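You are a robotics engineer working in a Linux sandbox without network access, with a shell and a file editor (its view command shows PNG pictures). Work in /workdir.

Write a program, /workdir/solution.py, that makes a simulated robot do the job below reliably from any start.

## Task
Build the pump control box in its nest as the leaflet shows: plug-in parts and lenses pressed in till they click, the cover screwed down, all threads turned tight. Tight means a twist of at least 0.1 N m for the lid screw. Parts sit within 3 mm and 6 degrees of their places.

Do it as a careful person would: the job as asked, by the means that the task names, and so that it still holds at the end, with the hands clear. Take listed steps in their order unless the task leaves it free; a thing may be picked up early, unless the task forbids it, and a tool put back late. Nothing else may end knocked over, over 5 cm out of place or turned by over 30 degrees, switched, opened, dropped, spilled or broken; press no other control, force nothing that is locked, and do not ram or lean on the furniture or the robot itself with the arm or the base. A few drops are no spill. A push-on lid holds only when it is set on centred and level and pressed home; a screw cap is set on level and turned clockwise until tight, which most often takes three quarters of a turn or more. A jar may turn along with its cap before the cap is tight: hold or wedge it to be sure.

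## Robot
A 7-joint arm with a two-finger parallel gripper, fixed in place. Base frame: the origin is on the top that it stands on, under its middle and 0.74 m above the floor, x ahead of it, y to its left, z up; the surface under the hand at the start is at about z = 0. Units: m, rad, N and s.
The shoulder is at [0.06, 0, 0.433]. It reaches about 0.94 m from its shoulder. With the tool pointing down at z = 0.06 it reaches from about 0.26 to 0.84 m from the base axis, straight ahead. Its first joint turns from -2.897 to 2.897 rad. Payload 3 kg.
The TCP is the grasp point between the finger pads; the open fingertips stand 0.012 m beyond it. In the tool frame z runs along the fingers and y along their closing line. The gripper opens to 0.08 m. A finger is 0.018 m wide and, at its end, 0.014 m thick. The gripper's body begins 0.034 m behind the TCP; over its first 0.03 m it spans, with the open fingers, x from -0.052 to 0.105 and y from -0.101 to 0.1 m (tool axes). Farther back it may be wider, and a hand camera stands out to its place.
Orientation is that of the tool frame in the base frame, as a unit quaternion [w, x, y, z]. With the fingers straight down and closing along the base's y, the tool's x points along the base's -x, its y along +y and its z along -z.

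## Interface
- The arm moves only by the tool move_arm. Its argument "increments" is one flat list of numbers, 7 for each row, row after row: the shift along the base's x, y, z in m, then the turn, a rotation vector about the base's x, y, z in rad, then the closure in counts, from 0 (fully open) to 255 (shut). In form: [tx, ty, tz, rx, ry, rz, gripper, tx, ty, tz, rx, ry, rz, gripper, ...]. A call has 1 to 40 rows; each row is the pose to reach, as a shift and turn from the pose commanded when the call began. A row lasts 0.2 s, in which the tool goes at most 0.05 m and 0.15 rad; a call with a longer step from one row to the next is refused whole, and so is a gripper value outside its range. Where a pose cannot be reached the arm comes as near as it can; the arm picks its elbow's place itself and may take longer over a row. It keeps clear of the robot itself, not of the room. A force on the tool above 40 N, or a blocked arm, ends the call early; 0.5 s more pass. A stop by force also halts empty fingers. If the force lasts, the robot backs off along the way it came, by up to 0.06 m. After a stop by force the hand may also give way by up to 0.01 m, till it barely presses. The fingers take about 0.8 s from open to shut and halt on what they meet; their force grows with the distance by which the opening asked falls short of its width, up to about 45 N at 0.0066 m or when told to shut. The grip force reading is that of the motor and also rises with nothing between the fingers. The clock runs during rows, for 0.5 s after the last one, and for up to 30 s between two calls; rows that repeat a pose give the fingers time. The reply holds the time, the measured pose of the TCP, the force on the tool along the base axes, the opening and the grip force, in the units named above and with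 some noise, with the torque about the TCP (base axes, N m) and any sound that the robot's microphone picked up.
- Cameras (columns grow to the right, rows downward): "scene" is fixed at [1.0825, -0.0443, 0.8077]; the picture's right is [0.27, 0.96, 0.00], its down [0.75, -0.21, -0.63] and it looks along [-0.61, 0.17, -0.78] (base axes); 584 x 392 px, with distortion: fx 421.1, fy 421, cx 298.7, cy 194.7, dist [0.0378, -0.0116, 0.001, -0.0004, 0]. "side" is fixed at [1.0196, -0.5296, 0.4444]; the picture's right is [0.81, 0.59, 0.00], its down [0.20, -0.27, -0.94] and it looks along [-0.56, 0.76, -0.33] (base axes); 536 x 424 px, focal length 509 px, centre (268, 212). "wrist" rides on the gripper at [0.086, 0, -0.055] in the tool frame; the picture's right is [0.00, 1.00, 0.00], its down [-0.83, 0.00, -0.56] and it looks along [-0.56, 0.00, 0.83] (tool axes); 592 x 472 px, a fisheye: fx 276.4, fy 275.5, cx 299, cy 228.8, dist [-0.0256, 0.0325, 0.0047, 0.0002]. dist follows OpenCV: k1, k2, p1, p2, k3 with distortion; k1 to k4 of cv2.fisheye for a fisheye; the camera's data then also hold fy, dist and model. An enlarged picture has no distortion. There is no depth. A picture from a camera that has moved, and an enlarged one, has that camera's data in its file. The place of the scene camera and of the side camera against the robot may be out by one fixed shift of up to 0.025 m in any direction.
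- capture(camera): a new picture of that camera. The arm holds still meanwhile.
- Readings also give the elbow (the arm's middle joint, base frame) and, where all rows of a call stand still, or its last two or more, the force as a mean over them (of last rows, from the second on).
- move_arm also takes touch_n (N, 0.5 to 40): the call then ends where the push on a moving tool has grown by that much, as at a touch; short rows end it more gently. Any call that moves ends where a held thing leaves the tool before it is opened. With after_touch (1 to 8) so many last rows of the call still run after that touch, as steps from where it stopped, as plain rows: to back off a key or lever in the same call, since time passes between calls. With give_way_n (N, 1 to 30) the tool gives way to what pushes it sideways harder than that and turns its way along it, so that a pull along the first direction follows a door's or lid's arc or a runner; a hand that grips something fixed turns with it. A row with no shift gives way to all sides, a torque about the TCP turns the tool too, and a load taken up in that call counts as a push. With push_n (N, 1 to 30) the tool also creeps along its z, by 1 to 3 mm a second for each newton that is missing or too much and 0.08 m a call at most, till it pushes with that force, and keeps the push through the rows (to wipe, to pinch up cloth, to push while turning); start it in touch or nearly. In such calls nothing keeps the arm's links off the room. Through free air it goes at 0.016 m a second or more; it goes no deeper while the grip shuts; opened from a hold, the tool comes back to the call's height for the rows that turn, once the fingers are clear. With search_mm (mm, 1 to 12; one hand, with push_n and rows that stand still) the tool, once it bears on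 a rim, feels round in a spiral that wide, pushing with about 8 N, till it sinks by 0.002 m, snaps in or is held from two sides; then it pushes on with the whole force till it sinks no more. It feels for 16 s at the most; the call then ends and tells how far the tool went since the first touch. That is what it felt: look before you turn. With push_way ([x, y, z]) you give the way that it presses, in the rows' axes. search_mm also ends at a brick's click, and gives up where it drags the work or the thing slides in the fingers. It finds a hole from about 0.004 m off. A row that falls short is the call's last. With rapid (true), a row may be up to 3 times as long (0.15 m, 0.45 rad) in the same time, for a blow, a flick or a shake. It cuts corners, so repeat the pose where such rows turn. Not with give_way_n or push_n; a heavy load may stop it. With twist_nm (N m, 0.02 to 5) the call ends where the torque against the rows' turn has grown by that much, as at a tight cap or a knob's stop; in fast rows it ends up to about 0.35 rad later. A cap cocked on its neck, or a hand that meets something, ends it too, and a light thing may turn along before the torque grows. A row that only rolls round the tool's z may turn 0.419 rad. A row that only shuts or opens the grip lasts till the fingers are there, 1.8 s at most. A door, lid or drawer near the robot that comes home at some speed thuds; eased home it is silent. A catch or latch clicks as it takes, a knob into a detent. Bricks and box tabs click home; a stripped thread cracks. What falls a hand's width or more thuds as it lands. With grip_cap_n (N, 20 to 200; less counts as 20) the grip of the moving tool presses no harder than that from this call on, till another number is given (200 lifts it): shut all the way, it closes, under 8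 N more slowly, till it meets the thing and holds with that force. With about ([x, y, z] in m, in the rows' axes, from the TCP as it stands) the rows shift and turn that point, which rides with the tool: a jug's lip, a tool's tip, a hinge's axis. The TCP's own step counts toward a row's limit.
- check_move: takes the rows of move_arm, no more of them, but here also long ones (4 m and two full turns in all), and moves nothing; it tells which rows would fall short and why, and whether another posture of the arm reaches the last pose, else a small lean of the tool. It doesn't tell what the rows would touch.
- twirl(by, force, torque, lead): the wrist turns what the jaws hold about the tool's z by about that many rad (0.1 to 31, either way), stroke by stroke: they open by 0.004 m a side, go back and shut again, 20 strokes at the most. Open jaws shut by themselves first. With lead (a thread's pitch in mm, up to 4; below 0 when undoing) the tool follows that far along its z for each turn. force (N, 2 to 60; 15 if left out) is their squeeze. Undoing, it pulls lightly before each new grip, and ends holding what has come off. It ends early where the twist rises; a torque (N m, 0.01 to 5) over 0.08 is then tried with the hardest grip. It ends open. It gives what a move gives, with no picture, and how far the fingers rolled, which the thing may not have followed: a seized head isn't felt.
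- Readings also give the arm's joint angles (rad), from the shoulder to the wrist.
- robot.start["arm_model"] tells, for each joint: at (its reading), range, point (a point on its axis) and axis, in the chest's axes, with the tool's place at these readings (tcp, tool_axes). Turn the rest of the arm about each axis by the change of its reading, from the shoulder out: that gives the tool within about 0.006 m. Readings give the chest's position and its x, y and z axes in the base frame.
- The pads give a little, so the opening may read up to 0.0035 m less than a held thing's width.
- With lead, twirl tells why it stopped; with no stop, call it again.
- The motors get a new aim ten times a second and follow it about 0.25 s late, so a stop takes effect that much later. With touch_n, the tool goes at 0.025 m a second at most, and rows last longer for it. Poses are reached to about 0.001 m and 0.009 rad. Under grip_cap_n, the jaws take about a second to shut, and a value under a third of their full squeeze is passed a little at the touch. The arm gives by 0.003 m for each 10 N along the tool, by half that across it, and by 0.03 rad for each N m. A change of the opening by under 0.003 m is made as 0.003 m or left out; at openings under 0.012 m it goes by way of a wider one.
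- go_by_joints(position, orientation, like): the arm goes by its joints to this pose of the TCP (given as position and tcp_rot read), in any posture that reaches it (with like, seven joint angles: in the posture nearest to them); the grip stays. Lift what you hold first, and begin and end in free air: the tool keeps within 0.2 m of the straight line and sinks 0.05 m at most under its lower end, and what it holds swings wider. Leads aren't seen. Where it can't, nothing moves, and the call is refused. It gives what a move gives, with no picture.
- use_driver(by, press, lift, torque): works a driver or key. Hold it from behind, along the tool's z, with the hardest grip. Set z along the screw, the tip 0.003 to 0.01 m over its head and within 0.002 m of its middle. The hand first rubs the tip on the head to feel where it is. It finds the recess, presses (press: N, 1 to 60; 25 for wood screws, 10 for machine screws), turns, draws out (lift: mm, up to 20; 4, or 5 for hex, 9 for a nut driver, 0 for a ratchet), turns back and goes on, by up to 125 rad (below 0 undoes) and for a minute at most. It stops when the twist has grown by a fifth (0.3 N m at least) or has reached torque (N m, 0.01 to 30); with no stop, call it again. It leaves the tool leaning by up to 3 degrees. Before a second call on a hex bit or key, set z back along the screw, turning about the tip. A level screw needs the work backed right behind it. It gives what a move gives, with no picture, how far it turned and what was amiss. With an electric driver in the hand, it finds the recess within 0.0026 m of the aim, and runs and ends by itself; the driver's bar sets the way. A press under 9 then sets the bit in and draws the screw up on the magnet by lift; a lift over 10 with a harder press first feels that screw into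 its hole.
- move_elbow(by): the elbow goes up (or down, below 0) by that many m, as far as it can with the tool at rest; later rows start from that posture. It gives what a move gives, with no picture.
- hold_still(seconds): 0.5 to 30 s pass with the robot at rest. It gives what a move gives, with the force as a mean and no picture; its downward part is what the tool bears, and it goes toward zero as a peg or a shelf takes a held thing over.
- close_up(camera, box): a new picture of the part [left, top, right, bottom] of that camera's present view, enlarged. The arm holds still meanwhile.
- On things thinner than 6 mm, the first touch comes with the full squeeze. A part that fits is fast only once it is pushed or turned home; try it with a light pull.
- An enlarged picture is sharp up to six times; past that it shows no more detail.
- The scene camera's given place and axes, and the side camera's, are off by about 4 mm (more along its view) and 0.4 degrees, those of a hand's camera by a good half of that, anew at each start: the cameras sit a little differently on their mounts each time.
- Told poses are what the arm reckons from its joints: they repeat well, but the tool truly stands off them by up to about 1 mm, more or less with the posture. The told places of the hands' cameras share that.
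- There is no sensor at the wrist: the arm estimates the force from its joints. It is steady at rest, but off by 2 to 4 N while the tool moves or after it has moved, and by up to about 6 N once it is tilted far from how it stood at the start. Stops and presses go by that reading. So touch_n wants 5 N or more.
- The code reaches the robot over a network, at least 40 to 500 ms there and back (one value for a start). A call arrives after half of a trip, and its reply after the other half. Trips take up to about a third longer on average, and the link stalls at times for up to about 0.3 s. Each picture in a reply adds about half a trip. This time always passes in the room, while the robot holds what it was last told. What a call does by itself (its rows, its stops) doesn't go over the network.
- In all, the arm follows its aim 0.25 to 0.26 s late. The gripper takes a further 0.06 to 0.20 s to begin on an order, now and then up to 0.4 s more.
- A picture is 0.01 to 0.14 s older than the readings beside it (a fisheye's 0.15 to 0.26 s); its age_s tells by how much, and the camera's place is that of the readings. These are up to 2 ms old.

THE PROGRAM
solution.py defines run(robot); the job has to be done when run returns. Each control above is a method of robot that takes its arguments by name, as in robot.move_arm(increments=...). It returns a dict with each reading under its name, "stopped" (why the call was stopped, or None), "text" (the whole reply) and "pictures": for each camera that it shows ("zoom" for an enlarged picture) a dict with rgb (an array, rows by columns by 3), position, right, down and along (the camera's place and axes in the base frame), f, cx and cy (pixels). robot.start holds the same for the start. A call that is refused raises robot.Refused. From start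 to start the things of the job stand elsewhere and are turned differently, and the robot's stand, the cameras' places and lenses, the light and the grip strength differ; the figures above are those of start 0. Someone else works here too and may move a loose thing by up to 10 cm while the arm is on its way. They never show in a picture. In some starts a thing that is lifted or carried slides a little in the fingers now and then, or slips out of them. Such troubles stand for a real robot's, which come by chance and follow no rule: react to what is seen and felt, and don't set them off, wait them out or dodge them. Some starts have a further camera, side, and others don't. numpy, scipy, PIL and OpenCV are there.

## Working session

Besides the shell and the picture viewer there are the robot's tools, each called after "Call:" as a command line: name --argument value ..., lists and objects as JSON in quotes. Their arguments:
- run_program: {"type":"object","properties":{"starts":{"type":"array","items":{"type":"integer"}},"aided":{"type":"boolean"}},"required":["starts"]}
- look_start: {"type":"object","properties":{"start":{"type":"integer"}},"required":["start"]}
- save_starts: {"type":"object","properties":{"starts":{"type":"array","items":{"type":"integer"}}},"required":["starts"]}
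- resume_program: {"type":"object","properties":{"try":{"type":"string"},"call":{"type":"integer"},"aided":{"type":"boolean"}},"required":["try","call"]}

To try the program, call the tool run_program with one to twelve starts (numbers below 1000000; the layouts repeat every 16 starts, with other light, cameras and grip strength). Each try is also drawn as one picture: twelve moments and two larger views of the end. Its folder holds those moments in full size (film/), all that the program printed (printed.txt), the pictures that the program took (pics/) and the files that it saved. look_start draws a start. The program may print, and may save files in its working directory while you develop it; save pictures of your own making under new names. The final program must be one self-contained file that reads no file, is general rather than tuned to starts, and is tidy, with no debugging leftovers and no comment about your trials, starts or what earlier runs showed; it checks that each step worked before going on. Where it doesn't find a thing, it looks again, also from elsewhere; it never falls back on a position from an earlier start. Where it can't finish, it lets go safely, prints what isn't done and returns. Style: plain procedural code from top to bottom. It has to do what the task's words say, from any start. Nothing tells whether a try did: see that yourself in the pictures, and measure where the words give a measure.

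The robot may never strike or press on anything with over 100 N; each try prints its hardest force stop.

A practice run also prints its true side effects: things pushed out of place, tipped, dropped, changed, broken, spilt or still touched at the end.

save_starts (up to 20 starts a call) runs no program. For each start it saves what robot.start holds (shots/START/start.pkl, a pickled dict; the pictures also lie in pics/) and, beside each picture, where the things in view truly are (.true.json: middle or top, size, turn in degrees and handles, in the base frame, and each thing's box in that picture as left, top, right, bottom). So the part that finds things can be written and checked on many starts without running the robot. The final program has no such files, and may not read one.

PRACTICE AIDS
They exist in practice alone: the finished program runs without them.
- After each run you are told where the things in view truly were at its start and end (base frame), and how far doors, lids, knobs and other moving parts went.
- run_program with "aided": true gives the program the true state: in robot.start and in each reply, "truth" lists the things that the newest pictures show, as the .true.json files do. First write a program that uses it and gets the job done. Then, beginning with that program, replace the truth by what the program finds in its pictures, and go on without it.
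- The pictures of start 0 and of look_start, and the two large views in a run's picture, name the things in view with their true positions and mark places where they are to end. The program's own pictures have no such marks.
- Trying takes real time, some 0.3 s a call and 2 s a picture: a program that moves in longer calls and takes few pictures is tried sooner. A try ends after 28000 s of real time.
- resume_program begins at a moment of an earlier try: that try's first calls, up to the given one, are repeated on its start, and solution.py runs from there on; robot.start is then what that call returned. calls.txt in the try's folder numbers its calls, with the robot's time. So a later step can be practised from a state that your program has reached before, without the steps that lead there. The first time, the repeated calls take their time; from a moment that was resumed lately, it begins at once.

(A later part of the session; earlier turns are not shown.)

```bash
cd /workdir; cat src/f_world.py
```

```text
# ---------------------------------------------------------------- what lies where

KINDS = ["cover", "base", "leaflet", "board", "driver", "strip", "relay", "module", "motor plug", "mains plug",
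         "fuse", "fuse", "grommet", "grommet", "grommet", "capacitor", "sensor plug",
         "green lens", "red lens", "screw", "screw"]
LATTICE, FINE_LATTICE = (np.array(list(itertools.product(np.linspace(-1, 1, n), repeat=3))) for n in (5, 13))


def new_thing(number, kind):
    """sure: it was last seen at its pose; doubt: how poor that look was; loose: it stands free;
    fallen: it may lie anyhow; done: it is built in; stood: the poses on the bench that it has had or was to have;
    spoilt: the tool poses from which taking it went wrong; seats: the poses that it has if it drops back or into a free seat;
    voids: the places where it was felt for in vain."""
    return SimpleNamespace(number=number, kind=kind, form=SHAPES[kind], pose=None, doubt=np.inf, sure=False,
                           loose=kind not in ("base", "strip", "driver", "leaflet"), fallen=False, done=False,
                           stood=[], spoilt=[], seats=[], voids=[])


def things(kind):
    return [thing for thing in cell.things if thing.kind == kind]


def is_small(thing):
    return thing.form.radius < 50


def middle_of(thing):
    return apply(thing.pose, thing.form.middle)


def lose(thing):
    thing.sure, thing.fallen = False, True


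def posture(pose):
    """0 for a thing that stands upright, 1 for one that lies, 2 for one on its head."""
    return int(round(1 - pose[2, 2]))


def lowest(thing, pose):
    return apply(pose, thing.form.skin)[:, 2].min()


def toppling(thing, pose):
    """The least turn that makes a thing rest flat, as a rotation vector."""
    up = pose[2, :3]
    rests = [np.r_[np.copysign(rest[2, :2], up[:2]) if thing.form.repeat else norm(rest[2, :2]) * unit(up[:2]), rest[2, 2]]
             for rest in thing.form.rests]
    return swing(pose[:3, :3] @ max(rests, key=lambda rest: rest @ up), Z)


def laid_flat(thing, pose, floor=0.0):
    pose = turned(apply(pose, thing.form.middle), rot(toppling(thing, pose))) @ pose
    return shifted(pose, (floor - lowest(thing, pose)) * Z)


def is_perched(thing):
    return norm(toppling(thing, thing.pose)) > 0.005


def obstacles(*skipped):
    """The solids and poses of all that stands about."""
    fixed = [(STAND, np.eye(4)), (BACKDROP, cell.base.pose)] if cell.base.sure else [(STAND, np.eye(4))]
    return fixed + [(thing.form.solids, thing.pose) for thing in cell.things
                    if thing.pose is not None and thing not in (cell.held, *skipped)]


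def screens(view, thing):
    """All that may hide a thing in a view."""
    held = [(cell.held.form.solids, view.tool @ cell.grip)] if cell.held not in (None, thing) else []
    doubted = [other for other in cell.things if not other.sure]
    return obstacles(thing, *doubted) + held


def is_sharp(view, form, place):
    """Whether a shape at that place is within a view, and large enough there to be told."""
    ray = place - view.pose[:3, 3]
    return in_sight(view, place[None])[0] and form.radius * view.f[0] / norm(ray) > 26


def on_bench(place):
    x, y, _ = apply(inv(cell.base.pose), place) if cell.base.sure else (0, 0, 0)
    return -640 < x < 560 and -290 < y < 380 and norm(place[:2]) < 1050


def note_pose(thing, pose, view):
    """Takes a measured pose over, unless a nearer or steeper look has told the same."""
    ray = apply(pose, thing.form.middle) - view.pose[:3, 3]
    doubt = norm(ray) ** 3 / ray[2] ** 2
    if not thing.sure or doubt < 1.3 * thing.doubt or norm(pose[:3, 3] - thing.pose[:3, 3]) > max(3, doubt / 100):
        thing.pose, thing.doubt = pose, doubt
    thing.sure = True


def recheck(view, thing):
    """Measures a thing anew. Gives whether it is still there, or None if the view can't tell."""
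    if not is_sharp(view, thing.form, middle_of(thing)):
        return None
    others = screens(view, thing)
    result = fit([view], thing.form, thing.pose, (4, 4, 0, 0, 0, 4), (4, 3, 2, 1, 0.6, 0.6), others)
    if result.shown < 0.5:
        return None
    if result.support < 0.6 and is_small(thing):
        place = middle_of(thing) * [1, 1, 0]
        result = match(view, thing.form, place, 10, [shifted(thing.pose, -place)], others)
    if result.support < thing.form.likeness - 0.05:
        return None if result.shown < 0.7 else False
    note_pose(thing, result.pose, view)
    return True


def unexplained(view, thing):
    """The pixels that have a thing's colour and belong to nothing that is known."""
    mask = (tint(view, thing.form.signs[0][0]) > 0.5).astype(np.uint8)
    if thing.form.colour == "grey":
        mask &= cv2.morphologyEx(view.soft[..., 1], cv2.MORPH_GRADIENT, np.ones((3, 3))) > 0.6
    known = [(STAND, np.eye(4)), (hand_solids(view.gap), view.tool)]
    for other in cell.things:
        if other.sure:
            floor = thing.fallen and not is_small(other) and other.form.colour != thing.form.colour
            known.append((other.form.solids[int(floor):], view.tool @ cell.grip if other is cell.held else other.pose))
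    for solids, T in known:
        for solid in solids:
            corners = apply(T, solid[:3] + (solid[3:6] + 2) * LATTICE)
            corners = corners[unit(corners - view.pose[:3, 3]) @ view.pose[:3, 2] > 0.15]
            if len(corners) > 2:
                cv2.fillConvexPoly(mask, cv2.convexHull(project(view, corners).astype(np.int32)), 0)
    return mask


def floor_under(view, spot, rise):
    """The place on the highest floor over which a pixel shows something, rise mm above it."""
    places = [ground(view, spot, rise) - rise * Z]
    for host in cell.things:
        if host.sure and host.kind in ("base", "board", "cover", "strip") and host is not cell.held:
            floor = host.form.solids[0]
            place = ground(view, spot, host.pose[2, 3] + floor[2] + floor[5] + rise) - rise * Z
            if (np.abs(apply(inv(host.pose), place) - floor[:3]) < floor[3:6])[:2].all():
                places.append(place)
    return max(places, key=lambda place: place[2])


def rests_of(thing):
    """The ways in which a thing may rest. A screw does not stand on its tip."""
    return thing.form.rests[thing.kind == "screw":] if thing.fallen else thing.form.rests[:1]


def patches(view, thing):
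    """The places where a view shows a patch of a thing's colour and size."""
    form = thing.form
    rise = np.mean([apply(rest, form.middle)[2] for rest in rests_of(thing)])
    scale = view.f[0] / (1.2 * (view.pose[2, 3] - rise))
    if form.radius * scale < 20:
        return []
    bridge = np.ones((int(form.gaps / 2 * scale) * 2 + 1,) * 2)
    _, _, sizes, spots = cv2.connectedComponentsWithStats(cv2.morphologyEx(unexplained(view, thing), cv2.MORPH_CLOSE, bridge))
    places = []
    for area, spot in zip(sizes[1:, cv2.CC_STAT_AREA], spots[1:]):
        place = floor_under(view, spot, rise) if thing.fallen else ground(view, spot, rise) - rise * Z
        area = area * (norm(place + rise * Z - view.pose[:3, 3]) / view.f[0]) ** 2
        if form.patch < area < 12 * form.radius ** 2 and on_bench(place) and is_sharp(view, form, place + rise * Z):
            places.append(place)
    return places


def collides(thing, pose):
    """Whether the body of a thing at that pose would be inside something that is known to be there."""
    solid = thing.form.solids[thing.form.handle]
    points = apply(pose, solid[:3] + 0.7 * solid[3:6] * LATTICE)
    doubted = [other for other in cell.things if not other.sure]
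    return lowest(thing, pose) < -3 or any((depth_in(solids, apply(inv(T), points)) < 0).mean() > 0.05
                                           for solids, T in obstacles(thing, *doubted))


def shade_agrees(view, form, pose):
    """Black and grey things of a size are told apart by whether they are dark all over."""
    dark = np.percentile(sample(view, tint(view, "black"), apply(pose, form.signs[0][1])), 20) > 0.6
    return form.colour in HUES or dark == (form.colour == "black")


def seek(view, thing):
    """Looks for a thing among the patches of a view that nothing else explains."""
    form, others, found = thing.form, screens(view, thing), []
    for place in patches(view, thing):
        if thing.sure and norm(place - thing.pose[:3, 3]) > 130:
            continue
        result = match(view, form, place, 6 + form.radius * (0.8 if thing.fallen else 0.5), rests_of(thing), others)
        signed = in_sight(view, apply(result.pose, form.signs[-1][1]), others).mean() > 0.5
        apt = not is_small(thing) or (shade_agrees(view, form, result.pose) and not collides(thing, result.pose))
        if signed and apt and result.shown > 0.5 and result.support > (0.68 if thing.sure else 0.58):
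            found.append(result)
    if found:
        thing.sure = False
        note_pose(thing, max(found, key=lambda result: result.support).pose, view)
        if thing.kind == "strip":
            for part, x in zip(things("green lens") + things("red lens") + things("screw"), (0, 45, 90, 135)):
                part.pose, part.sure, part.loose = thing.pose @ at(x, 0, 4), True, False


def scan(view):
    """Checks the loose things that a view shows, and looks in it for those that are missing or have moved."""
    open_cases = []
    for thing in cell.things:
        if thing is not cell.held and (thing.loose or not thing.sure):
            there = recheck(view, thing) if thing.sure else False
            thing.sure = there is not False
            if there is False or (there is None and is_small(thing)):
                open_cases.append(thing)
    for thing in sorted(open_cases, key=lambda thing: thing.sure):
        if thing.fallen or thing.kind not in ("green lens", "red lens", "screw"):
            seek(view, thing)


def standing_out(view, thing, place, alone):
    """How surely each pixel has a thing's colour and differs from what is usual round it.

    Where the thing is taken to lie alone, all that is longer than it is left out.
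    """
    def shrunk(layer):
        return cv2.resize(layer, None, fx=zoom, fy=zoom, interpolation=cv2.INTER_AREA)

    zoom = 8 * norm(place - view.pose[:3, 3]) / (view.f[0] * thing.form.radius)
    sure = tint(view, thing.form.colour)
    if is_small(thing):
        usual = np.sqrt(cv2.resize(cv2.medianBlur(shrunk(view.rgb), 41), view.size).astype(np.float32))
        sure = sure * ramp(norm(view.soft - usual, axis=2), 0.5, 1.5).astype(np.float32)
    if alone:
        offsets = np.stack(np.meshgrid(*[np.arange(-14, 15)] * 2), -1)
        rods = [(abs(offsets @ toward(angle)[:2]) < 0.6) & (norm(offsets, axis=2) < 14.5) for angle in np.arange(12) * np.pi / 12]
        longer = np.max([cv2.morphologyEx(shrunk(sure), cv2.MORPH_OPEN, rod.astype(np.uint8)) for rod in rods], 0)
        sure = sure * ramp(cv2.resize(cv2.dilate(longer, np.ones((3, 3))), view.size), 0.7, 0.2)
    return sure


def is_borne(thing, points, reach):
    """Whether any of the points is within reach of the bench, or of something else that a thing can lie on."""
    return min(points[:, 2].min(), room_round(points, np.zeros(len(points)), [thing, *things("leaflet")])) < reach


def lumps(views, thing, place, alone):
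    """Where, near a place, several views agree on a lump of a thing's colour, the largest first."""
    step, radius = 3.0 if is_small(thing) else 8.0, thing.form.radius
    steps = step * np.arange(-34, 35)
    grid = np.stack(np.meshgrid(place[0] + steps, place[1] + steps, np.arange(2, 100, step), indexing="ij"), -1)
    signs = np.array([sample(view, standing_out(view, thing, place, alone), grid) for view in views])
    likely = signs.sum(0) > 1
    seen = np.array([in_sight(view, grid[likely], screens(view, thing)) for view in views])
    solid = np.zeros(likely.shape)
    solid[likely] = ((seen * signs[:, likely]).sum(0) / np.maximum(seen.sum(0), 2.5)) ** 4
    found = []
    for _ in range(6):
        mass = uniform_filter(solid, int(radius / step) + 1, mode="constant")
        near = norm(grid - grid.reshape(-1, 3)[mass.argmax()], axis=-1) < radius
        if step ** 3 * solid[near].sum() > 0.05 * thing.form.size.prod():
            found.append(solid[near] @ grid[near] / solid[near].sum())
        solid[near] = 0
    return [lump for lump in found if is_borne(thing, lump[None], radius)][:3]


def at_rest(views, thing, best):
    """The pose of a fallen thing: flat on a known floor, or flat at some height, unless the pictures speak against that.

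    A screw that has its head over a hole, at the right height, stands in that hole.
    """
    def flat_on(floor, slack):
        return fit(views, form, laid_flat(thing, best.pose, floor), (4, 4, slack, 0, 0, 4), (2, 1, 0.6, 0.6), screens(views[0], thing))

    form, low = thing.form, lowest(thing, best.pose)
    if thing.kind == "screw" and posture(best.pose) == 0:
        for seat in thing.seats:
            if norm(apply(seat, form.solids[0, :3]) - apply(best.pose, form.solids[0, :3])) < 3.5:
                return seat
    floors = [0.0, *(T[2, 3] + solid[2] + solid[5] for solids, T in obstacles(thing) for solid in solids
                     if T[2, 2] > 0.99 and (abs(apply(inv(T) @ best.pose, form.middle) - solid[:3]) < solid[3:6])[:2].all())]
    floor = min(floors, key=lambda floor: abs(floor - low))
    flat, borne = flat_on(low, 1), flat_on(floor, 0)
    sunk = low < floor and posture(best.pose) == 1
    if low < 3 or (abs(floor - low) < 5 and (sunk or borne.support > flat.support - 0.07)):
        flat = borne
    return flat.pose if norm(toppling(thing, best.pose)) * form.radius < 3 or flat.support > best.support - 0.05 else best.pose


def make_out(views, thing, place):
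    """Finds from several views how a fallen thing lies near a place, be it flat or perched on something."""
    def is_likely(result):
        borne = result.support > 0.75 or is_borne(thing, apply(result.pose, form.skin), 4)
        voids = sum(norm(apply(result.pose, form.middle) - spot) < 8 for spot in thing.voids)
        return borne and result.support > min(form.likeness + 0.08 * voids, 0.72) and result.shown > 0.35 and not collides(thing, result.pose)

    def likely_near(poses):
        return list(filter(is_likely, (fit(views, form, pose, (4,) * 6, (3, 2, 1, 0.6, 0.6), others) for pose in poses)))

    form, others = thing.form, screens(views[0], thing)
    seeds = [lumps(views, thing, place, alone) for alone in (False, True)] + [[place + 30 * Z] * (not is_small(thing))]
    seeds = [middle_of(thing)] * thing.sure + [seed for rank in range(3) for some in seeds for seed in some[rank:rank + 1]]
    found = likely_near([thing.pose, *thing.seats])
    for number, seed in enumerate(seeds):
        if all(norm(seed - tried) > 0.3 * form.radius for tried in seeds[:number]):
            found += filter(is_likely, match_in_space(views, form, seed, others))
        if any(result.support > 0.72 and result.shown > 0.6 for result in found):
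            break
    if found and thing.kind == "screw":
        pose = max(found, key=merit).pose
        head = apply(pose, form.solids[0, :3])
        found += likely_near(turned(head, rot(turn * Z)) @ pose for turn in np.arange(1, 24) * np.pi / 12)
    thing.sure = bool(found)
    if found:
        thing.pose, thing.doubt = at_rest(views, thing, max(found, key=merit)), 100
```

```bash
cd /workdir; cat src/h_job.py
```

```text
# ---------------------------------------------------------------- looking round

# Places to look at, in the nest's frame, and the way to look at each, in degrees.
WIDE_LOOKS = [(0, 200, 90), (-230, 60, 150), (-470, 90, 180), (310, 30, 0), (130, -130, 0), (-230, -130, 180)]
NEAR_LOOKS = [(330, -100, 0), (270, 70, 0), (140, -130, 0), (-200, -140, 180), (-20, -180, 90), (-230, 60, 150),
              (0, 0, 90), (0, 160, 90), (-420, -100, 180), (-470, 120, 180), (470, -130, 0), (450, 150, 0)]
PATIENCE = 7200     # the time in s after which a lost thing is no longer looked for


def missing():
    return [thing for thing in cell.things if not thing.sure]


def ring_of_views(height, turns):
    """Pictures of the base from several sides."""
    middle, views = middle_of(cell.base), []
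    for turn in turns:
        yaw = bearing(middle) + turn
        tool = hand(middle * [1, 1, 0] + (95 - 0.3 * height) * toward(yaw) + height * Z, yaw)
        if strain(tool) < 0 and hand_room(tool, cell.opening) > 15:
            travel(tool)
            views.append(enlarge(middle, 135))
    return views


def calibrate(views):
    """Fits the base, either way round, and the camera's place on the hand to the pictures."""
    others = [(STAND, np.eye(4))]
    result = max((fit(views, cell.base.form, cell.base.pose @ at(0, 0, 0, turn), (5, 5, 0.3, 0, 0, 3), (9, 6, 4, 3, 2, 1, 1, 0.6, 0.6),
                      others, eye_slack=(2, 2, 2, 0.1, 0.1, 0.1)) for turn in (0, np.pi)), key=lambda result: result.support)
    cell.base.sure = result.support > 0.6
    if cell.base.sure:
        cell.base.pose, cell.eye = result.pose, result.eye


def find_nest():
    """Sweeps over the bench till something like the base shows, and makes sure from above. Gives those pictures."""
    form, others = cell.base.form, [(STAND, np.eye(4))]
    move(shifted(cell.aim, (380 - cell.aim[2, 3]) * Z))
    for distance, angle in itertools.product((420, 560), np.radians([25, -10, 55, -50, 85])):
        travel(hand(cell.shoulder * [1, 1, 0] + distance * toward(angle) + 380 * Z, angle))
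        view = capture()
        found = [match(view, form, place, 50, form.rests, others) for place in patches(view, cell.base)]
        for result in sorted(found, key=lambda result: -result.support)[:2]:
            cell.base.pose = result.pose
            views = ring_of_views(305, (0.8, -1.5, 3.0))
            if views:
                cell.base.pose = match(views[0], form, result.pose[:3, 3], 30, form.rests, others).pose
                calibrate(views)
            if cell.base.sure:
                return views
            cell.base.pose = None
    raise Impasse("the base is not to be seen")


def look_round(looks, is_sought, radius=None):
    """Goes from look to look, and again from other sides, till nothing that is sought is missing."""
    for turn, (x, y, facing) in itertools.product((0, 100, -100), looks):
        if not any(map(is_sought, missing())):
            return
        place = apply(cell.base.pose, (x + 0.3 * turn, y, 0))
        if look_at(place, 310, heading(cell.base.pose[:3, 0]) + np.radians(facing + turn)):
            scan(enlarge(place, radius) if radius else capture())
    lost = [thing.kind for thing in missing() if is_sought(thing)]
    if lost:
        raise Impasse("nowhere to be seen: " + ", ".join(lost))


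def survey():
    views = find_nest()
    look_round(WIDE_LOOKS, lambda thing: not is_small(thing))
    look_round(NEAR_LOOKS, is_small, radius=150)
    calibrate(views + ring_of_views(130, (3.0, 1.5, 0, -1.5)))
    if not cell.base.sure:
        raise Impasse("the base is not where it was seen")


def examine(thing, place):
    """Looks at a place from several sides. Unless the thing stands there upright, it counts as fallen."""
    facing, big, views = heading(-cell.tool[:3, 0]), not is_small(thing), []
    for low, radius, turn in ((170, 110, 0), (170, 110, 1.6), (230, 150, 3.2), (170, 110, -1.6)):
        if (thing.fallen or not thing.sure) and any(look_at(place, height, facing + turn) for height in (low + 70 * big, 310)):
            views.append(enlarge(place, radius + 90 * big))
            scan(views[-1])
    thing.fallen |= not thing.sure
    if thing.fallen and views:
        make_out(views, thing, place)


def find(thing):
    """Looks for a thing round where it was last, and then farther and farther over the bench."""
    last = middle_of(thing) * [1, 1, 0]
    places = apply(cell.base.pose, list(itertools.product(range(-540, 541, 180), (-180, 0, 180), (0,))))
    for place in [last, *sorted(places, key=lambda place: norm(place - last))]:
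        if cell.time < PATIENCE:
            examine(thing, place)
        if thing.sure:
            return
    raise Impasse(f"the {thing.kind} is nowhere to be seen")


# ---------------------------------------------------------------- taking and putting

def view_for(thing, place):
    return enlarge(place, 85) if is_small(thing) else capture()


def nudges(thing):
    """The shifts that the shut fingertips can give a thing, each with the places, yaws and pitches to set them.

    A small thing is drawn along by its top, a big one is pushed from behind its handle.
    """
    if is_small(thing):
        points, angles = apply(thing.pose, thing.form.skin), np.arange(12) * np.pi / 6
        top = points[points[:, 2] > points[:, 2].max() - 1].mean(0)
        touches = [(top + aside * toward(yaw), yaw, pitch) for yaw in angles
                   for pitch, aside in ((0, 0), (0, 7), (0, -7), (0.3, 0), (-0.3, 0), (0.7, 0))]
        return [(20 * toward(way), touches) for way in angles]
    handle = thing.form.solids[thing.form.handle]
    faces = [(heading(thing.pose[:3, :3] @ axis), apply(thing.pose, handle[:3] + handle[3:6] * (Z - axis))) for axis in (X, Y, -X, -Y)]
    return [(60 * toward(way), [(edge - 12 * Z - (13 + 12 * abs(pitch)) * toward(way), yaw, pitch)
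                                for yaw in (way, way + np.pi) for pitch in (0, 0.3, -0.3, 0.5, -0.5)]) for way, edge in faces]


def nudge_free(thing):
    """Moves a thing that is hemmed in over the bench, to where there is more room."""
    options = []
    for shift, touches in nudges(thing):
        gain = sum(load_room(thing, shifted(thing.pose, shift + lift * Z)) for lift in (3, 12, 40))
        gain -= 2 * max(norm((middle_of(thing) + shift - cell.shoulder)[:2]) - 680, 0)
        for place, yaw, pitch in touches:
            tool = backed(hand(place + 9 * abs(np.sin(pitch)) * Z, yaw, pitch), 12)
            poses = [shifted(tool, 40 * Z), tool, shifted(tool, shift)]
            effort = max(map(strain, poses))
            room = min(hand_room(T, 0, thing) for T in poses) if effort < 0 else 0
            if room > 1.5 and (is_small(thing) or hand_room(tool, 0) > 1.5):
                cost = 10 * abs(pitch) + 60 * max(effort + 0.2, 0) - min(room, 8) - gain
                options.append((cost + 3 * distrust(thing, tool), len(options), poses, shift))
    if not options:
        raise Setback("there is no room to take it")
    _, _, (above, tool, end), shift = min(options)
    thing.spoilt.append(tool)
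    travel(above, 0)
    if is_small(thing):
        move(shifted(tool, 6 * Z), step=3, touch_n=8)
        press(6)
        send(glide(cell.aim, shifted(cell.aim, shift), 1.5), push_n=7, push_way=[0, 0, -1])
    else:
        move(tool, step=3, touch_n=8)
        with contextlib.suppress(Bump):
            for _ in range(4):
                if not send(glide(cell.aim, end, 1.5), touch_n=15) or norm(cell.force) > 8:
                    break
        move(shifted(cell.aim, -4 * unit(shift)))
    rise_to(above[2, 3])
    thing.pose = shifted(thing.pose, (cell.tool - tool)[:3, 3] * [1, 1, 0])
    lose(thing)


def take(thing, host, seats):
    """Picks a thing up after a last look at it. Gives where it is to go."""
    looked_from = None
    for _ in range(8):
        if not thing.sure:
            find(thing)
        grip, way = choose_grip(thing, host, seats)
        if grip is None:
            nudge_free(thing)
            continue
        above = backed(grip.tool, HOVER)
        thing.spoilt.append(grip.tool)
        if looked_from is not None and apart(looked_from, above) < 25:
            break
        if above[2, 0] < -0.2 and thing.doubt > 300 and look_at(middle_of(thing), 110, heading(-above[:3, 0])):
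            scan(view_for(thing, middle_of(thing)))
        travel(above, grip.opening)
        thing.spoilt.pop()
        view, looked_from = view_for(thing, middle_of(thing)), above
        scan(view)
        thing.sure = thing.sure and (thing.loose or recheck(view, thing) is not False)
    else:
        raise Setback("no grip holds good")
    cell.opening = grip.opening
    move(above, step=10)
    move(grip.tool, step=3, touch_n=8)
    if apart(cell.tool, grip.tool) > 3.5:
        raise Setback("the hand does not reach it")
    miss = apply(inv(grip.tool), cell.tool[:3, 3])
    set_fingers(0, grip_cap_n=thing.form.squeeze)
    if cell.gap < 1:
        thing.voids.append(middle_of(thing))
    if not -4 < cell.gap - grip.width < 2:
        raise Setback("the fingers have not found it")
    thing.spoilt.pop()
    thing.stood.append(laid_flat(thing, thing.pose))
    thing.seats.append(thing.pose)
    cell.held, cell.grip, cell.width, thing.loose = thing, shifted(grip.hold, -miss * [1, 0, 1]), grip.width, True
    move(above, step=12)
    return way


def is_holding():
    return cell.held is not None and cell.opening == 0 and cell.gap > cell.width - 4


def check_hold():
    if not is_holding():
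        raise Setback("it has left the fingers")


def let_go():
    """Opens the fingers as far as there is room, and draws the hand back."""
    thing, cell.held = cell.held, None
    thing.pose, thing.doubt = cell.tool @ cell.grip, np.inf
    least = release_width(max(cell.width, cell.gap))
    set_fingers(next((least + more for more in (8, 4, 2)
                      if all(hand_room(backed(cell.tool, back), least + more, thing)
                             > min(hand_room(cell.tool, least, thing) - 0.1, 2.5) for back in (0, 12, 30))), least))
    move(backed(cell.aim, 12), backed(cell.aim, HOVER), step=12)


def check_grip(view, thing):
    """Measures whether the thing has slid down in the fingers. The grooves of the pads centre what is round."""
    def measure(slide, slack):
        return fit([view], thing.form, shifted(view.tool @ cell.grip, -slide * Z), slack, (3, 2, 1, 1, 0.6, 0.6),
                   axes=rot(heading(view.tool[:3, 0]) * Z))

    kept = measure(0, (1, 0.3, 0, 0, 0, 0) if thing.form.repeat else (0.1, 0.1, 1, 0, 0, 0))
    slid = max((measure(slide, (1, 0.3, 2, 0, 0 if is_small(thing) else 1, 0)) for slide in (0, 3, 7)),
               key=lambda result: result.support)
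    sunk = (view.tool @ cell.grip - slid.pose)[2, 3] > 1.5
    if slid.support > max(kept.support + 0.15, 0.55) and (sunk or not is_small(thing)):
        cell.grip = inv(view.tool) @ slid.pose
    elif kept.support > 0.5:
        cell.grip = (cell.grip + inv(view.tool) @ kept.pose) / 2


def line_up(thing, way):
    """Measures the thing in the fingers and its host below in one picture, and brings it just over its place."""
    view = view_for(thing, apply(cell.tool, 45 * Z))
    check_hold()
    check_grip(view, thing)
    result = fit([view], way.host.form, way.host.pose, (0.7, 0.7, 0, 0, 0, 0.4), (2, 1, 0.6, 0.6), screens(view, way.host))
    if result.support > 0.35 and result.shown > 0.15:
        way.host.pose = result.pose
    settle(end_pose(way, cell.grip, thing.form.entry + 3))


def standing_proud(way):
    """How far the thing in the fingers is from the bottom of its place."""
    return cell.tool[2, 3] - end_pose(way, cell.grip)[2, 3]


def feel_in(thing, way):
    """Lowers a thing into its seat, feeling round for the opening if it lands on the rim. Gives whether it went in."""
    rim = way.short + 3 if thing.kind == "screw" else thing.form.entry - 0.8
    if way.short:
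        send(glide(cell.aim, end_pose(way, cell.grip, way.short), 2), touch_n=6)
    else:
        press(6)
    if standing_proud(way) > rim and is_holding():
        press(9, rounds=1, search_mm=3)
    check_hold()
    if norm((cell.tool - end_pose(way, cell.grip))[:2, 3]) > 5:
        return False
    if not way.short:
        bear(thing.form.push, end_pose(way, cell.grip)[2, 3] - 3)
        bear(2)
    return clicked() or standing_proud(way) < (4.5 if thing.form.clicks else rim)


def draw_out():
    """Lifts the thing in the fingers straight up. What sticks fast is left where it is."""
    stop = send(glide(cell.aim, shifted(cell.aim, 20 * Z), 2), touch_n=12)
    check_hold()
    if stop:
        bear(0)
        let_go()
        raise Setback("it sticks fast")


def set_aside(thing, way):
    """Sets the thing in the fingers down on the bench, for a better grip."""
    tool = end_pose(way, cell.grip)
    thing.stood.append(way.place)
    travel(shifted(tool, HOVER * Z))
    move(shifted(tool, 9 * Z), step=12)
    if send(glide(cell.aim, shifted(tool, -1.0 * Z), 1.5), touch_n=5):
        send([shifted(cell.aim, 0.7 * Z)])
    let_go()
    thing.pose = laid_flat(thing, thing.pose)
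    lose(thing)


# ---------------------------------------------------------------- building in

def see_in_seat(thing, seat):
    """Looks, if need be from several sides, how a thing stands in its seat."""
    middle, facing = apply(seat, thing.form.middle), heading(-cell.tool[:3, 0])
    slack = (0.3, 0.3, 3, 0.2, 0.2, 0.2) if is_small(thing) else (1, 1, 2, 1, 1, 1)
    for turn in (0, 1.6, 3.2, -1.6):
        if turn == 0 or look_at(middle, middle[2] + 60 + thing.form.radius, facing + turn):
            view = view_for(thing, middle)
            result = max((fit([view], thing.form, shifted(seat, lift * Z), slack, (2, 1.5, 1, 0.6, 0.6), screens(view, thing))
                          for lift in (0, 4, 8)), key=lambda result: result.support)
            if result.support > 0.57 and norm(apply(result.pose, thing.form.middle)[:2] - middle[:2]) < 3:
                thing.pose, thing.sure, thing.loose = result.pose, True, False
                return
    raise Setback("it is not in its seat")


def seen_proud(thing, seat):
    return (apply(thing.pose, thing.form.skin)[:, 2] - apply(seat, thing.form.skin)[:, 2]).max()


def press_with_fingertips(thing, seat, force):
    """Presses on top of a thing in its seat. Gives how far it then stands over that."""
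    top = apply(seat, thing.form.solids[thing.form.handle][:3] * [1, 1, 0] + (thing.form.size[2] + 12) * Z)
    tools = [hand(top, heading(seat[:3, 0]) + turn * np.pi / 2) for turn in range(4)]
    tool = min((T for T in tools if strain(T) < 0), key=lambda T: apart(T, cell.tool) / 100 - min(hand_room(T, 0, thing), 8))
    travel(shifted(tool, 40 * Z), 0)
    near = shifted(tool, (max(seen_proud(thing, seat), 0) + 8) * Z)
    move(near, step=5, touch_n=10)
    settle(near)
    press(6)
    if force > 6 and cell.tool[2, 3] > top[2] - 1.8:
        bear(force, top[2] - 2)
    proud = cell.tool[2, 3] - top[2]
    bear(3)
    move(shifted(tool, 40 * Z), step=15)
    return proud


def press_home(thing, seat):
    """Presses a thing down till it is level with its seat and, if it is of that kind, has clicked.

    Gives the seat at the height that was felt.
    """
    proud = press_with_fingertips(thing, seat, thing.form.push)
    if proud > 1.8 or (proud > -1.8 and thing.form.clicks and not clicked()):
        proud = press_with_fingertips(thing, seat, thing.form.push)
    if proud < -6:
        thing.voids.append(middle_of(thing))
    if abs(proud) > 1.8:
        raise Setback("it is not home")
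    return shifted(seat, proud * Z)


def press_again(thing):
    """A catch has been heard to let go: presses on a thing and on all the parts that have clicked in beside it."""
    for part in cell.things:
        if part.form.clicks and (part is thing or part.done) and abs((part.pose - thing.pose)[2, 3]) < 5:
            cell.heard = ""
            press_home(part, part.pose)
    cell.popped = False


def wind(head, strokes):
    """Turns a screw clockwise with the hardest grip, stroke by stroke. The pads slip once it is tight."""
    tool = hand(head, bearing(head) + 3.0)
    travel(shifted(tool, 25 * Z), 19)
    settle(shifted(tool, 9 * Z))
    move(tool, step=2, touch_n=8)
    for _ in range(strokes):
        set_fingers(0, grip_cap_n=200)
        roll(4.6)
        set_fingers(19)
        move(shifted(cell.aim, 2 * Z))
        roll(-4.6)
        move(tool)


def twist_is_felt():
    """Tries the screw between the fingers with a little more than the twist that counts as tight."""
    stop = str(note(cell.robot.twirl(by=3, force=40, torque=0.14, lead=0.1))["stopped"])
    cell.aim, cell.opening = cell.tool, cell.gap
    slipped = re.search(r"at about ([\d.]+) N m", stop)
    return "torque asked" in stop or bool(slipped and float(slipped[1]) > 0.11)


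def screw_down(thing, seat):
    """Turns the screw that stands in its hole till it is down and tight, the fingertips just clear of the cover."""
    head = seat[:3, 3] + (thing.form.size[2] - 3.3 + 12) * Z

    def draw_off():
        set_fingers(19)
        rise_to(head[2] + 30)

    for strokes in (7, 3, 3, 3, 3):
        try:
            wind(head, strokes)
            tight = twist_is_felt()
            draw_off()
            if abs(press_with_fingertips(thing, seat, 6)) < 1.0 and tight:
                wind(head, 2)
                draw_off()
                return
        except Setback as trouble:
            print(f"screw: {trouble}")
            draw_off()
    raise Setback("it does not come tight")


def set_in(thing, way):
    """Puts the thing in the fingers into its seat. Gives how far over that it was felt."""
    for _ in range(2):
        travel(end_pose(way, cell.grip, HOVER))
        line_up(thing, way)
        if feel_in(thing, way):
            felt = standing_proud(way)
            let_go()
            return felt
        draw_out()
    raise Setback("it does not go in")


def make_fast(thing, seat, felt):
    """Makes sure that a thing in its seat is home."""
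    if not (clicked() and abs(felt) < 2.5):
        if np.isfinite(felt):
            see_in_seat(thing, seat)
        if thing.kind == "screw":
            seat = shifted(seat, -THREAD * Z)
            screw_down(thing, seat)
        elif thing.kind != "grommet" or felt > 1.5 or seen_proud(thing, seat) > 2.5:
            seat = press_home(thing, seat)
    thing.pose, thing.sure, thing.loose = seat, True, False
    if cell.popped:
        press_again(thing)
    thing.done = True


def way_fallen_into(thing, host, seats, height):
    """The seat, if any, in which a thing stands upright and no higher than that."""
    for seat, turn in itertools.product(seats, (0, thing.form.repeat)):
        off = inv(host.pose @ seat @ at(0, 0, 0, turn)) @ thing.pose
        if norm(off[:2, 3]) < 2.5 and off[2, 3] < height and off[2, 2] > 0.98 and (off[0, 0] > 0.99 or not thing.form.repeat):
            return SimpleNamespace(host=host, seat=seat, place=seat @ at(0, 0, 0, turn))
    return None


def recover():
    """After a setback: gets clear of the work and frees the hand."""
    thing = cell.held
    if thing and not is_holding():
        thing.pose, cell.held = cell.tool @ cell.grip, None
        lose(thing)
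    if not cell.held:
        if cell.opening == 0:
            set_fingers(cell.gap + 5)
        send(glide(cell.aim, backed(cell.aim, 40 * (cell.tool[2, 3] < 150)), 10))
        return
    if load_room(thing, cell.tool @ cell.grip) < 1:
        draw_out()
    grip, now = SimpleNamespace(tool=cell.tool, hold=cell.grip, width=cell.width), posture(cell.tool @ cell.grip)
    ways = (best_way(thing, grip, stagings(thing, cell.grip, free_spots(thing), wanted), 1) for wanted in (now, 1, 0, 2))
    way = next(filter(None, ways), None)
    if not way:
        raise Setback("there is no place to set it down")
    set_aside(thing, way)


def build_in(kind, host, seats):
    """Builds one thing of a kind into one of the free seats, which is then struck off.

    After any setback the thing is looked at afresh. Found in its seat, it is pressed there; if that was in vain, it is taken out.
    """
    thing = min((thing for thing in things(kind) if not thing.done),
                key=lambda thing: norm((thing.pose - host.pose @ seats[0])[:3, 3]))
    thing.seats = [host.pose @ seat for seat in seats if not thing.form.clicks]
    hindered, pressed, bumps = False, False, 0
    for _ in range(20):
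        try:
            if hindered:
                recover()
            hindered, way, felt, cell.heard = False, None, np.inf, ""
            if not thing.sure:
                find(thing)
                way = way_fallen_into(thing, host, seats, 1.5 if pressed else thing.form.entry)
            pressed = bool(way)
            if not way:
                way = take(thing, host, seats)
                if not way.host:
                    set_aside(thing, way)
                    continue
                felt = set_in(thing, way)
            make_fast(thing, host.pose @ way.place, felt)
            seats[:] = [seat for seat in seats if seat is not way.seat]
            return
        except (Setback, cell.robot.Refused) as trouble:
            print(f"{kind}: {trouble}")
            hindered, bumps = True, bumps + isinstance(trouble, Bump)
            if thing is not cell.held:
                lose(thing)
            if bumps > 3:
                break
    raise Impasse(f"the {kind} cannot be built in")


def leaflet_steps():
    """In the leaflet's order: the kind of thing, what it goes into, and its seats there."""
    base, board, cover = (things(kind)[0] for kind in ("base", "board", "cover"))
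    return [("grommet", base, [at(x, -74.5, 14) for x in (-46, 0, 46)]),
            ("board", base, [at(0, 8, 20)]),
            *((kind, board, [at(x, y, 2) for _, x, y in sockets])
              for kind, sockets in itertools.groupby(SOCKETS, lambda socket: socket[0])),
            ("cover", base, [at(0, 0, 32)]),
            ("screw", cover, [at(x, 0, 26) for x in (-86, 86)]),
            ("green lens", cover, [at(-26, -48, 36)]),
            ("red lens", cover, [at(26, -48, 36)])]


def begin(robot):
    picture = robot.start["pictures"]["wrist"]
    cell.robot, cell.heard, cell.popped, cell.held, cell.opening, cell.eye = robot, "", False, None, 80, np.eye(4)
    note(robot.start)
    cell.aim, cell.mount = cell.tool, inv(cell.tool) @ told_pose(picture)
    cell.shoulder = 1000 * np.array(robot.start["chest position"]) + 60 * X
    cell.lens = view_of(picture)
    pixels = picture["rgb"].reshape(-1, 3).astype(float)
    plain = pixels[(pixels.min(1) > 0.65 * pixels.max(1)) & (pixels.max(1) > 50) & (pixels.max(1) < 245)]
    cell.grey = np.median(plain / plain[:, 1:2], 0)
    cell.things = [new_thing(number, kind) for number, kind in enumerate(KINDS)]
    cell.base = things("base")[0]


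def run(robot):
    begin(robot)
    steps = leaflet_steps()
    try:
        survey()
        for kind, host, seats in steps:
            while seats:
                build_in(kind, host, seats)
        print("The box is built.")
    except (Impasse, Setback, robot.Refused) as trouble:
        print(f"Stopped: {trouble}. Not built in: {', '.join(kind for kind, _, seats in steps for _ in seats)}.")
        with contextlib.suppress(Setback, robot.Refused):
            recover()
    with contextlib.suppress(Setback):
        rise_to(200)
```

```bash
cd /workdir; cat src/g_plan.py; cat dev/mk.sh; ls dev
```

```text
# ---------------------------------------------------------------- room and reach

def balls_along(profile, half_width):
    """Balls (x, y, z, radius) on a profile of (x, height over the TCP), drawn out along the tool's y."""
    corners = np.array(profile, float)
    line = np.unique(np.vstack([np.linspace(a, b, 2 + int(norm(b - a) / 12)) for a, b in zip(corners, corners[1:])]), axis=0)
    return [(x, y, -height, 2.5) for x, height in line for y in np.linspace(-half_width, half_width, int(half_width / 4.5))]


BODY = np.array([*balls_along([(-30, 100), (-30, 60), (-21, 44), (-13, 35), (13, 35), (21, 44), (30, 60), (30, 100)], 102),
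                 *balls_along([(-53, 85), (-53, 44), (-28, 44)], 18),
                 *balls_along([(30, 75), (80, 47), (107, 63.5), (116, 87)], 20), (0, 0, -150, 62), (0, 0, -215, 62)])
FINGER = np.array([(x, share * np.interp(height, (6.3, 22.7), (14, 25.5)), -height, 0) for x in np.linspace(-9, 9, 5)
                   for height in (-12, -7, -1, 6, 10, 14, 18, 23, 29) for share in (0, 0.5, 1)])
HOVER = 55
PITCHES = np.radians([0, 10, -10, 20, -20, 28, -28, 34, -34, 45, 56])


def room_round(points, radii, skipped):
    """The least distance, up to 30 mm, between balls and what stands about."""
    least = 30.0
    for solids, T in obstacles(*skipped):
        local = apply(inv(T), points)
        low, high = (solids[:, :3] - solids[:, 3:6]).min(0), (solids[:, :3] + solids[:, 3:6]).max(0)
        near = np.maximum(low - local, local - high).max(1) < radii + least
        if near.any():
            least = min(least, (depth_in(solids, local[near]) - radii[near]).min())
    return least


def hand_room(tool, opening, *skipped):
    finger = FINGER + [0, opening / 2, 0, 0]
    balls = np.r_[BODY, finger, finger * [1, -1, 1, 1]]
    points = apply(tool, balls[:, :3])
    over_bench = (points[:, 2] - balls[:, 3]).min()
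    return min(room_round(points, balls[:, 3], skipped), 3 * over_bench)


def load_room(thing, pose):
    return room_round(apply(pose, thing.form.skin), np.zeros(len(thing.form.skin)), [thing])


def strain(tool):
    """Below zero where the arm takes a tool pose with ease, its elbow up."""
    turn = wrist_roll(tool)[0]
    flange = backed(tool, 207)[:3, 3] - cell.shoulder
    out = toward(heading(flange))
    outward, aside = np.arcsin(tool[:3, 2] @ out), np.arcsin(tool[:3, 2] @ np.cross(Z, out))
    far, high = norm(flange[:2]) - 88 * np.cos(outward), flange[2] - 88 * np.sin(outward)
    span = np.hypot(far, high)
    forearm = np.arctan2(far, -high) - np.arccos(min((392.8 ** 2 + span ** 2 - 326.7 ** 2) / (2 * 392.8 * span), 1))
    bend = forearm - outward - 0.212
    return max((span - 706) / 200, (226 - span) / 100, -1.85 - turn, turn - 3.4, -0.48 - bend,
               abs(aside) - 0.3 - 1.2 * max(bend, 0))


def route_to(goal):
    """The corners of the lowest way to a tool pose that is clear, for the hand and for what it holds."""
    def room(tool):
        load = load_room(cell.held, tool @ cell.grip) if cell.held else 30
        return min(hand_room(tool, max(cell.gap, cell.opening)), load)

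    def lifted(tool, height):
        return shifted(tool, max(height - tool[2, 3], 0) * Z)

    def is_clear(tool, need):
        """Near a cramped end of the way less room will do."""
        return room(tool) > min(need, *(spare - 1.5 + 0.2 * apart(tool, end) for end, spare in ends))

    start = cell.aim
    ends = [(start, room(start)), (goal, max(room(goal), 1))]
    ease = max(0.05, strain(start), strain(goal)) + 0.01
    half = glide(start, goal, 10)
    half = half[len(half) // 2]
    detours = [[], *([shifted(half, out * toward(bearing(half[:3, 3])))] for out in (60, -60, 150))]
    exits = [start, shifted(start, 40 * toward(bearing(start[:3, 3])))]
    for need in (15, 5, min(room(start), 1) - 1.5):
        for height, first, detour in itertools.product(range(60, 401, 20), exits, detours):
            corners = [first, *(lifted(T, height) for T in (first, *detour, goal)), goal]
            corners = [B for A, B in zip([start] + corners, corners) if apart(A, B) > 0.01]
            poses = [T for A, B in zip([start] + corners, corners) for T in glide(A, B, 18)]
            if all(strain(T) < ease for T in poses) and all(is_clear(T, need) for T in poses[2::4] + poses):
                return corners
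    raise Setback("there is no clear way for the hand")


def travel(goal, opening=None):
    if opening is not None:
        cell.opening = opening
    for stuck in (False, True):
        if stuck or abs(cell.joints[2]) > 1.5 or abs(cell.joints[4]) > 2:
            untangle()
        with contextlib.suppress(Jam):
            move(*route_to(goal), goal, step=30 if cell.held else 45)
            raise_elbow()
            if 4 < apart(cell.tool, goal) < 25:
                move(goal, goal)
        if apart(cell.tool, goal) < 4:
            return
    raise Setback("the arm does not reach its pose")


def look_at(place, height, facing):
    """Brings the camera to see a place from above, looking about toward facing. Gives whether it could."""
    ring = place + 60 * np.array([toward(angle) for angle in range(6)])
    options = []
    for turn, slant in itertools.product(np.arange(-1.6, 3.3, 0.4), (0.36, 0.6, 0.15)):
        yaw = bearing(place) + turn
        tool = hand(place * [1, 1, 0] + (86 - slant * (height + 55 - place[2])) * toward(yaw) + height * Z, yaw)
        if strain(tool) < 0 and hand_room(tool, cell.opening) > 15:
            eye = (tool @ cell.mount)[:3, 3]
            hidden = np.any([blocked(solids, apply(inv(T), ring), apply(inv(T), eye)).any(1)
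                             for solids, T in obstacles() if solids[:, 2].max() > 90], 0)
            cost = abs(wrap(yaw - facing)) + 3 * abs(slant - 0.36) + 3 * hidden.mean() + 5 * max(strain(tool) + 0.15, 0)
            options.append((cost, len(options), tool))
    if options:
        with contextlib.suppress(Setback):
            travel(min(options)[2])
            return True
    return False


# ---------------------------------------------------------------- choosing a grip

def pad_middle(height, pitch):
    """How far toward the hand from its tip a pitched pad has its middle, at a height over that tip."""
    slope = abs(np.sin(pitch)) + 1e-6
    return np.sign(pitch) * (height * slope + (np.clip(-height / slope, -9, 9) + 9) / 2) / np.cos(pitch)


def shank_up(thing):
    return thing.kind == "screw" and posture(thing.pose) == 2


def closing_lines(thing):
    """The directions in which the fingers can shut on a thing: each with the width, and the points that the pads may touch.

    A screw is only taken crosswise: by its head, or by its shank when it stands on its head.
    """
    form, up = thing.form, thing.pose[2, :3]
    is_screw = thing.kind == "screw"
    solid = form.solids[1 if shank_up(thing) else form.handle]
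    widths = form.size if is_small(thing) and not is_screw else 2 * solid[3:6]
    lines = [(side * axis, widths[k], form.middle * axis + (solid[:3] + solid[3:6] * FINE_LATTICE) * (1 - axis))
             for k, axis in enumerate(np.eye(3)) for side in (-1, 1)]
    if not form.repeat:
        spine = solid[:3] + solid[5] * FINE_LATTICE * Z
        lines[:6 if is_screw else 4] = [(toward(heading(up) + turn), widths[0], spine) for turn in np.arange(24) * np.pi / 12]
    return [line for line in lines if abs(up @ line[0]) < 0.72 and line[1] < 60]


def distrust(thing, tool):
    """The cost of a tool pose for being like those that were tried in vain."""
    return sum(2 / (1 + apart(tool, other) / 10) for other in thing.spoilt)


def grips_for(thing, askew):
    """The ways to take a thing, the best first. Askew, the pads turn it square to themselves as they shut."""
    errors = itertools.product((0, 0.25, -0.25, 0.5, -0.5, 0.7, -0.7), (0, 0.18, -0.18, 0.35, -0.35))
    shifts = ([(aside, *error) for error in errors for aside in ((0, -8, 8) if any(error) else (-6, 6, -9, 9, -12, 12))] if askew
              else [(aside, 0, 0) for aside in (0, -4, 4, -8, 8)])
    roll_now, rough, grips = wrist_roll(cell.tool)[0], askew or (is_small(thing) and is_perched(thing)), []
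    for line, width, face in closing_lines(thing):
        line = thing.pose[:3, :3] @ line
        slope = turned(middle_of(thing), rot(swing(line * [1, 1, 0], line)))
        pose, yaw = inv(slope) @ thing.pose, heading(line) - np.pi / 2
        face, upright = apply(pose, face), posture(pose) == 0
        top, length = face[:, 2].max(), np.ptp(face @ toward(yaw))
        floor = face[:, 2].min() if shank_up(thing) else lowest(thing, pose)
        depths = thing.form.overlaps if upright else np.unique(np.minimum((20, 14, 9, 5), top - floor))[::-1]
        for pitch, depth in itertools.product(PITCHES, depths):
            corner = 9 * abs(np.sin(pitch))
            tips = max(top - depth, floor + 1.6 + corner)
            held = face[face[:, 2] > tips - corner * (not upright) + 0.3]
            if len(held) == 0:
                continue
            touch = held.mean(0)
            for aside, skew, tilt in shifts:
                if (abs(aside) > 0.31 * length + 4.5 * (not upright) + 6 * (askew and not skew) or width * abs(np.tan(skew)) > length
                        or (tilt and top - tips < 5 + width / 2 * abs(tilt))):
                    continue
                place = touch + (aside - pad_middle(touch[2] - tips, pitch)) * toward(yaw)
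                square = backed(hand([*place[:2], tips], yaw, pitch), 12)
                cost = (3 * abs(pitch) + 3 * abs(skew) + 6 * abs(tilt) + 4 * abs(line[2]) + (depths[0] - depth) / 8
                        + abs(aside) / 5 + width / 8)
                tool = slope @ turned(touch, rot(skew * Z) @ rot(tilt * square[:3, 0])) @ square
                if strain(tool) < 0:
                    cost += 8 * max(strain(tool) + 0.08, 0) + 0.15 * abs(wrist_roll(tool)[0] - roll_now) + distrust(thing, tool)
                    grips.append(SimpleNamespace(cost=cost, tool=tool, width=width, depth=depth, hold=inv(square) @ pose,
                                                 span=width + length * abs(skew) + depth * abs(tilt), rough=rough, room={}))
    return sorted(grips, key=lambda grip: grip.cost)


def seatings(thing, grip, host, seats):
    """The ways to put a thing into one of its seats. A screw may be let go a little short of it."""
    if grip.rough or -grip.hold[2, 2] < np.cos(thing.form.lean):
        return []
    shorts = (0, 4, 8) if thing.kind == "screw" else (0,)
    return [SimpleNamespace(cost=short + 10 * rank, host=host, seat=seat, place=seat @ at(0, 0, 0, turn), short=short)
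            for rank, seat in enumerate(seats) for short in shorts
            for turn in np.arange(0, 6.2, thing.form.repeat or np.pi / 12)]


def times_used(thing, spot, reach):
    return sum(norm(spot[:2] - pose[:2, 3]) < reach for pose in thing.stood)


def free_spots(thing):
    """Free places on the bench in front of the nest: first those that are near, new to the thing, and roomy for a leaning hand."""
    def cost(spot):
        cramped = hand_room(hand(spot + 27 * Z, bearing(spot), -0.6), 45, thing) < 10
        return norm(spot - thing.pose[:3, 3]) + 300 * (cramped + times_used(thing, spot, 45))

    spots = apply(cell.base.pose, [(x, y, 0) for x in range(-250, 351, 40) for y in (-150, -195, -240)])
    return sorted((spot for spot in spots if 350 < norm((spot - cell.shoulder)[:2]) < 580
                   and room_round(spot[None] + 10 * Z, np.array([thing.form.radius]), [thing]) > 20), key=cost)


def stagings(thing, hold, spots, wanted):
    """The ways to set a thing down in the wanted posture, at best handy for the next grip.

    It may be let go on an edge, a spare angle short of that posture, and then tips into it.
    """
    if not is_small(thing):
        places = [shifted(thing.stood[0], far * toward(angle)) for far in (10, 35, 60) for angle in range(6)]
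        return [SimpleNamespace(cost=times_used(thing, place[:3, 3], 15), host=None, place=place, short=0) for place in places
                if all(load_room(thing, shifted(place, lift * Z)) > 5 for lift in (3, 30, HOVER, 90))]
    axis, options = hold[:3, 2 if abs(hold[1, 2]) < 0.7 else 0], []
    most_spare = 0.9 if thing.kind == "screw" else 0.6 if wanted else 0.2
    for quarter, spare in itertools.product(range(4), (0, 0.1, 0.2, 0.4, 0.6, 0.9)):
        level = wrap(quarter * np.pi / 2 - np.arctan2(axis[0], axis[2]))
        rest, pitch = hand(np.zeros(3), 0, level) @ hold, level - spare * np.sign(level)
        foot = abs(rest[0, :3]) @ (thing.form.size - 3) / (abs(rest[2, :3]) @ thing.form.size)
        if abs(pitch) > 1.1 or posture(rest) != wanted or spare > min(0.55 * foot, most_spare):
            continue
        for turn in np.arange(-2, 5) * np.pi / 4:
            pose = hand(np.zeros(3), turn, pitch) @ hold
            pose = shifted(pose, -apply(pose, thing.form.middle) * [1, 1, 0] - lowest(thing, pose) * Z)
            handy = (True, toward(-turn) @ rest[:3, 2] > 0.9, abs(np.sin(turn)) < 0.1)[wanted]
            options += [SimpleNamespace(cost=rank + 30 * spare + 30 * (not handy), host=None, short=0,
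                                        place=at(*spot, bearing(spot)) @ pose) for rank, spot in enumerate(spots[:6])]
    return options


def release_width(width):
    return max(width + 3.3, 12.5)


def end_pose(way, hold, lift=0.0):
    """The tool pose that holds a thing lift mm over its place."""
    place = way.place if way.host is None else way.host.pose @ way.place
    return shifted(place, lift * Z) @ inv(hold)


def best_way(thing, grip, ways, need):
    """Of the ways to put a thing, the cheapest that is within reach and leaves the fingers room to open."""
    ends = [(way, end_pose(way, grip.hold, way.short)) for way in ways]
    turn = wrist_roll(grip.tool)[0]
    for way, tool in sorted(ends, key=lambda end: end[0].cost + abs(wrist_roll(end[1])[0] - turn)):
        if strain(tool) < 0 and all(hand_room(T, release_width(grip.width), thing) > need for T in
                                    (tool, backed(tool, 12), backed(tool, 30), backed(tool, HOVER), shifted(tool, 25 * Z))):
            return way
    return None


def has_room(thing, grip, need):
    """Whether the open fingers can come down round a thing, and lift it, with need mm to spare."""
    if need not in grip.room:
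        grip.room[need] = (
            all(hand_room(backed(grip.tool, back), grip.span + 2 * need + 4, thing) > need for back in (0, 12, 30, HOVER))
            and all(load_room(thing, backed(grip.tool, back) @ grip.hold) > 1 for back in (20, 38, HOVER))
            and strain(backed(grip.tool, HOVER)) < 0)
    return grip.room[need]


def choose_grip(thing, host, seats):
    """A grip with room for the fingers, and where it takes the thing: to a seat if it can, else to a handier place."""
    spots, now = free_spots(thing), posture(thing.pose)
    postures = [1] if thing.kind == "screw" else [wanted for wanted in (now - 1, now, now + 1) if 0 <= wanted <= 2 and is_small(thing)]
    for askew in (False, True) if is_small(thing) else (False,):
        grips = grips_for(thing, askew)
        for wanted, need in itertools.product((None, *postures), (4, 2, 0.6)):
            useful = (grip for grip in grips if wanted is not None or seatings(thing, grip, host, seats))
            for grip in itertools.islice((grip for grip in useful if has_room(thing, grip, max(need, 1.5))), 300):
                ways = seatings(thing, grip, host, seats) if wanted is None else stagings(thing, grip.hold, spots, wanted)
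                way = best_way(thing, grip, ways, need)
                if way:
                    grip.opening = grip.span + 2 * max(need, 1.5) + 4
                    return grip, way
    return None, None
cd /workdir; cat src/*.py > /tmp/sol.py
if [ "$1" != final ]; then cat dev/hooks.py >> /tmp/sol.py; [ -n "$1" ] && cat "$1" >> /tmp/sol.py; fi
cp /tmp/sol.py solution.py; python3 -m py_compile solution.py && wc -l solution.py
M_board.npy
ba.py
base.py
board_cams.pkl
collect.py
coveronly.py
drops.py
dropsB.py
dropsS.py
e1.py
e10.py
e11.py
e12.py
e13.py
e2.py
e3.py
e4.py
e5.py
e6.py
e7.py
e8.py
e9.py
ed.py
eyes.pkl
heads.py
hooks.py
hue.py
leaf.txt
lg.sh
lt.py
m.py
m1.py
m2.py
m3.py
mk.sh
mo.py
mos.py
mset.pkl
mset.py
mt.py
off.py
pl.py
pr.sh
pushtest.py
res.py
screws.pkl
slides.py
sum.sh
sv.py
t1.py
t10.py
t11.py
t12.py
t2.py
t3.py
t4.py
t5.py
t6.py
t7.py
t8.py
t9.py
tr.py
tr.sh
z.py
```

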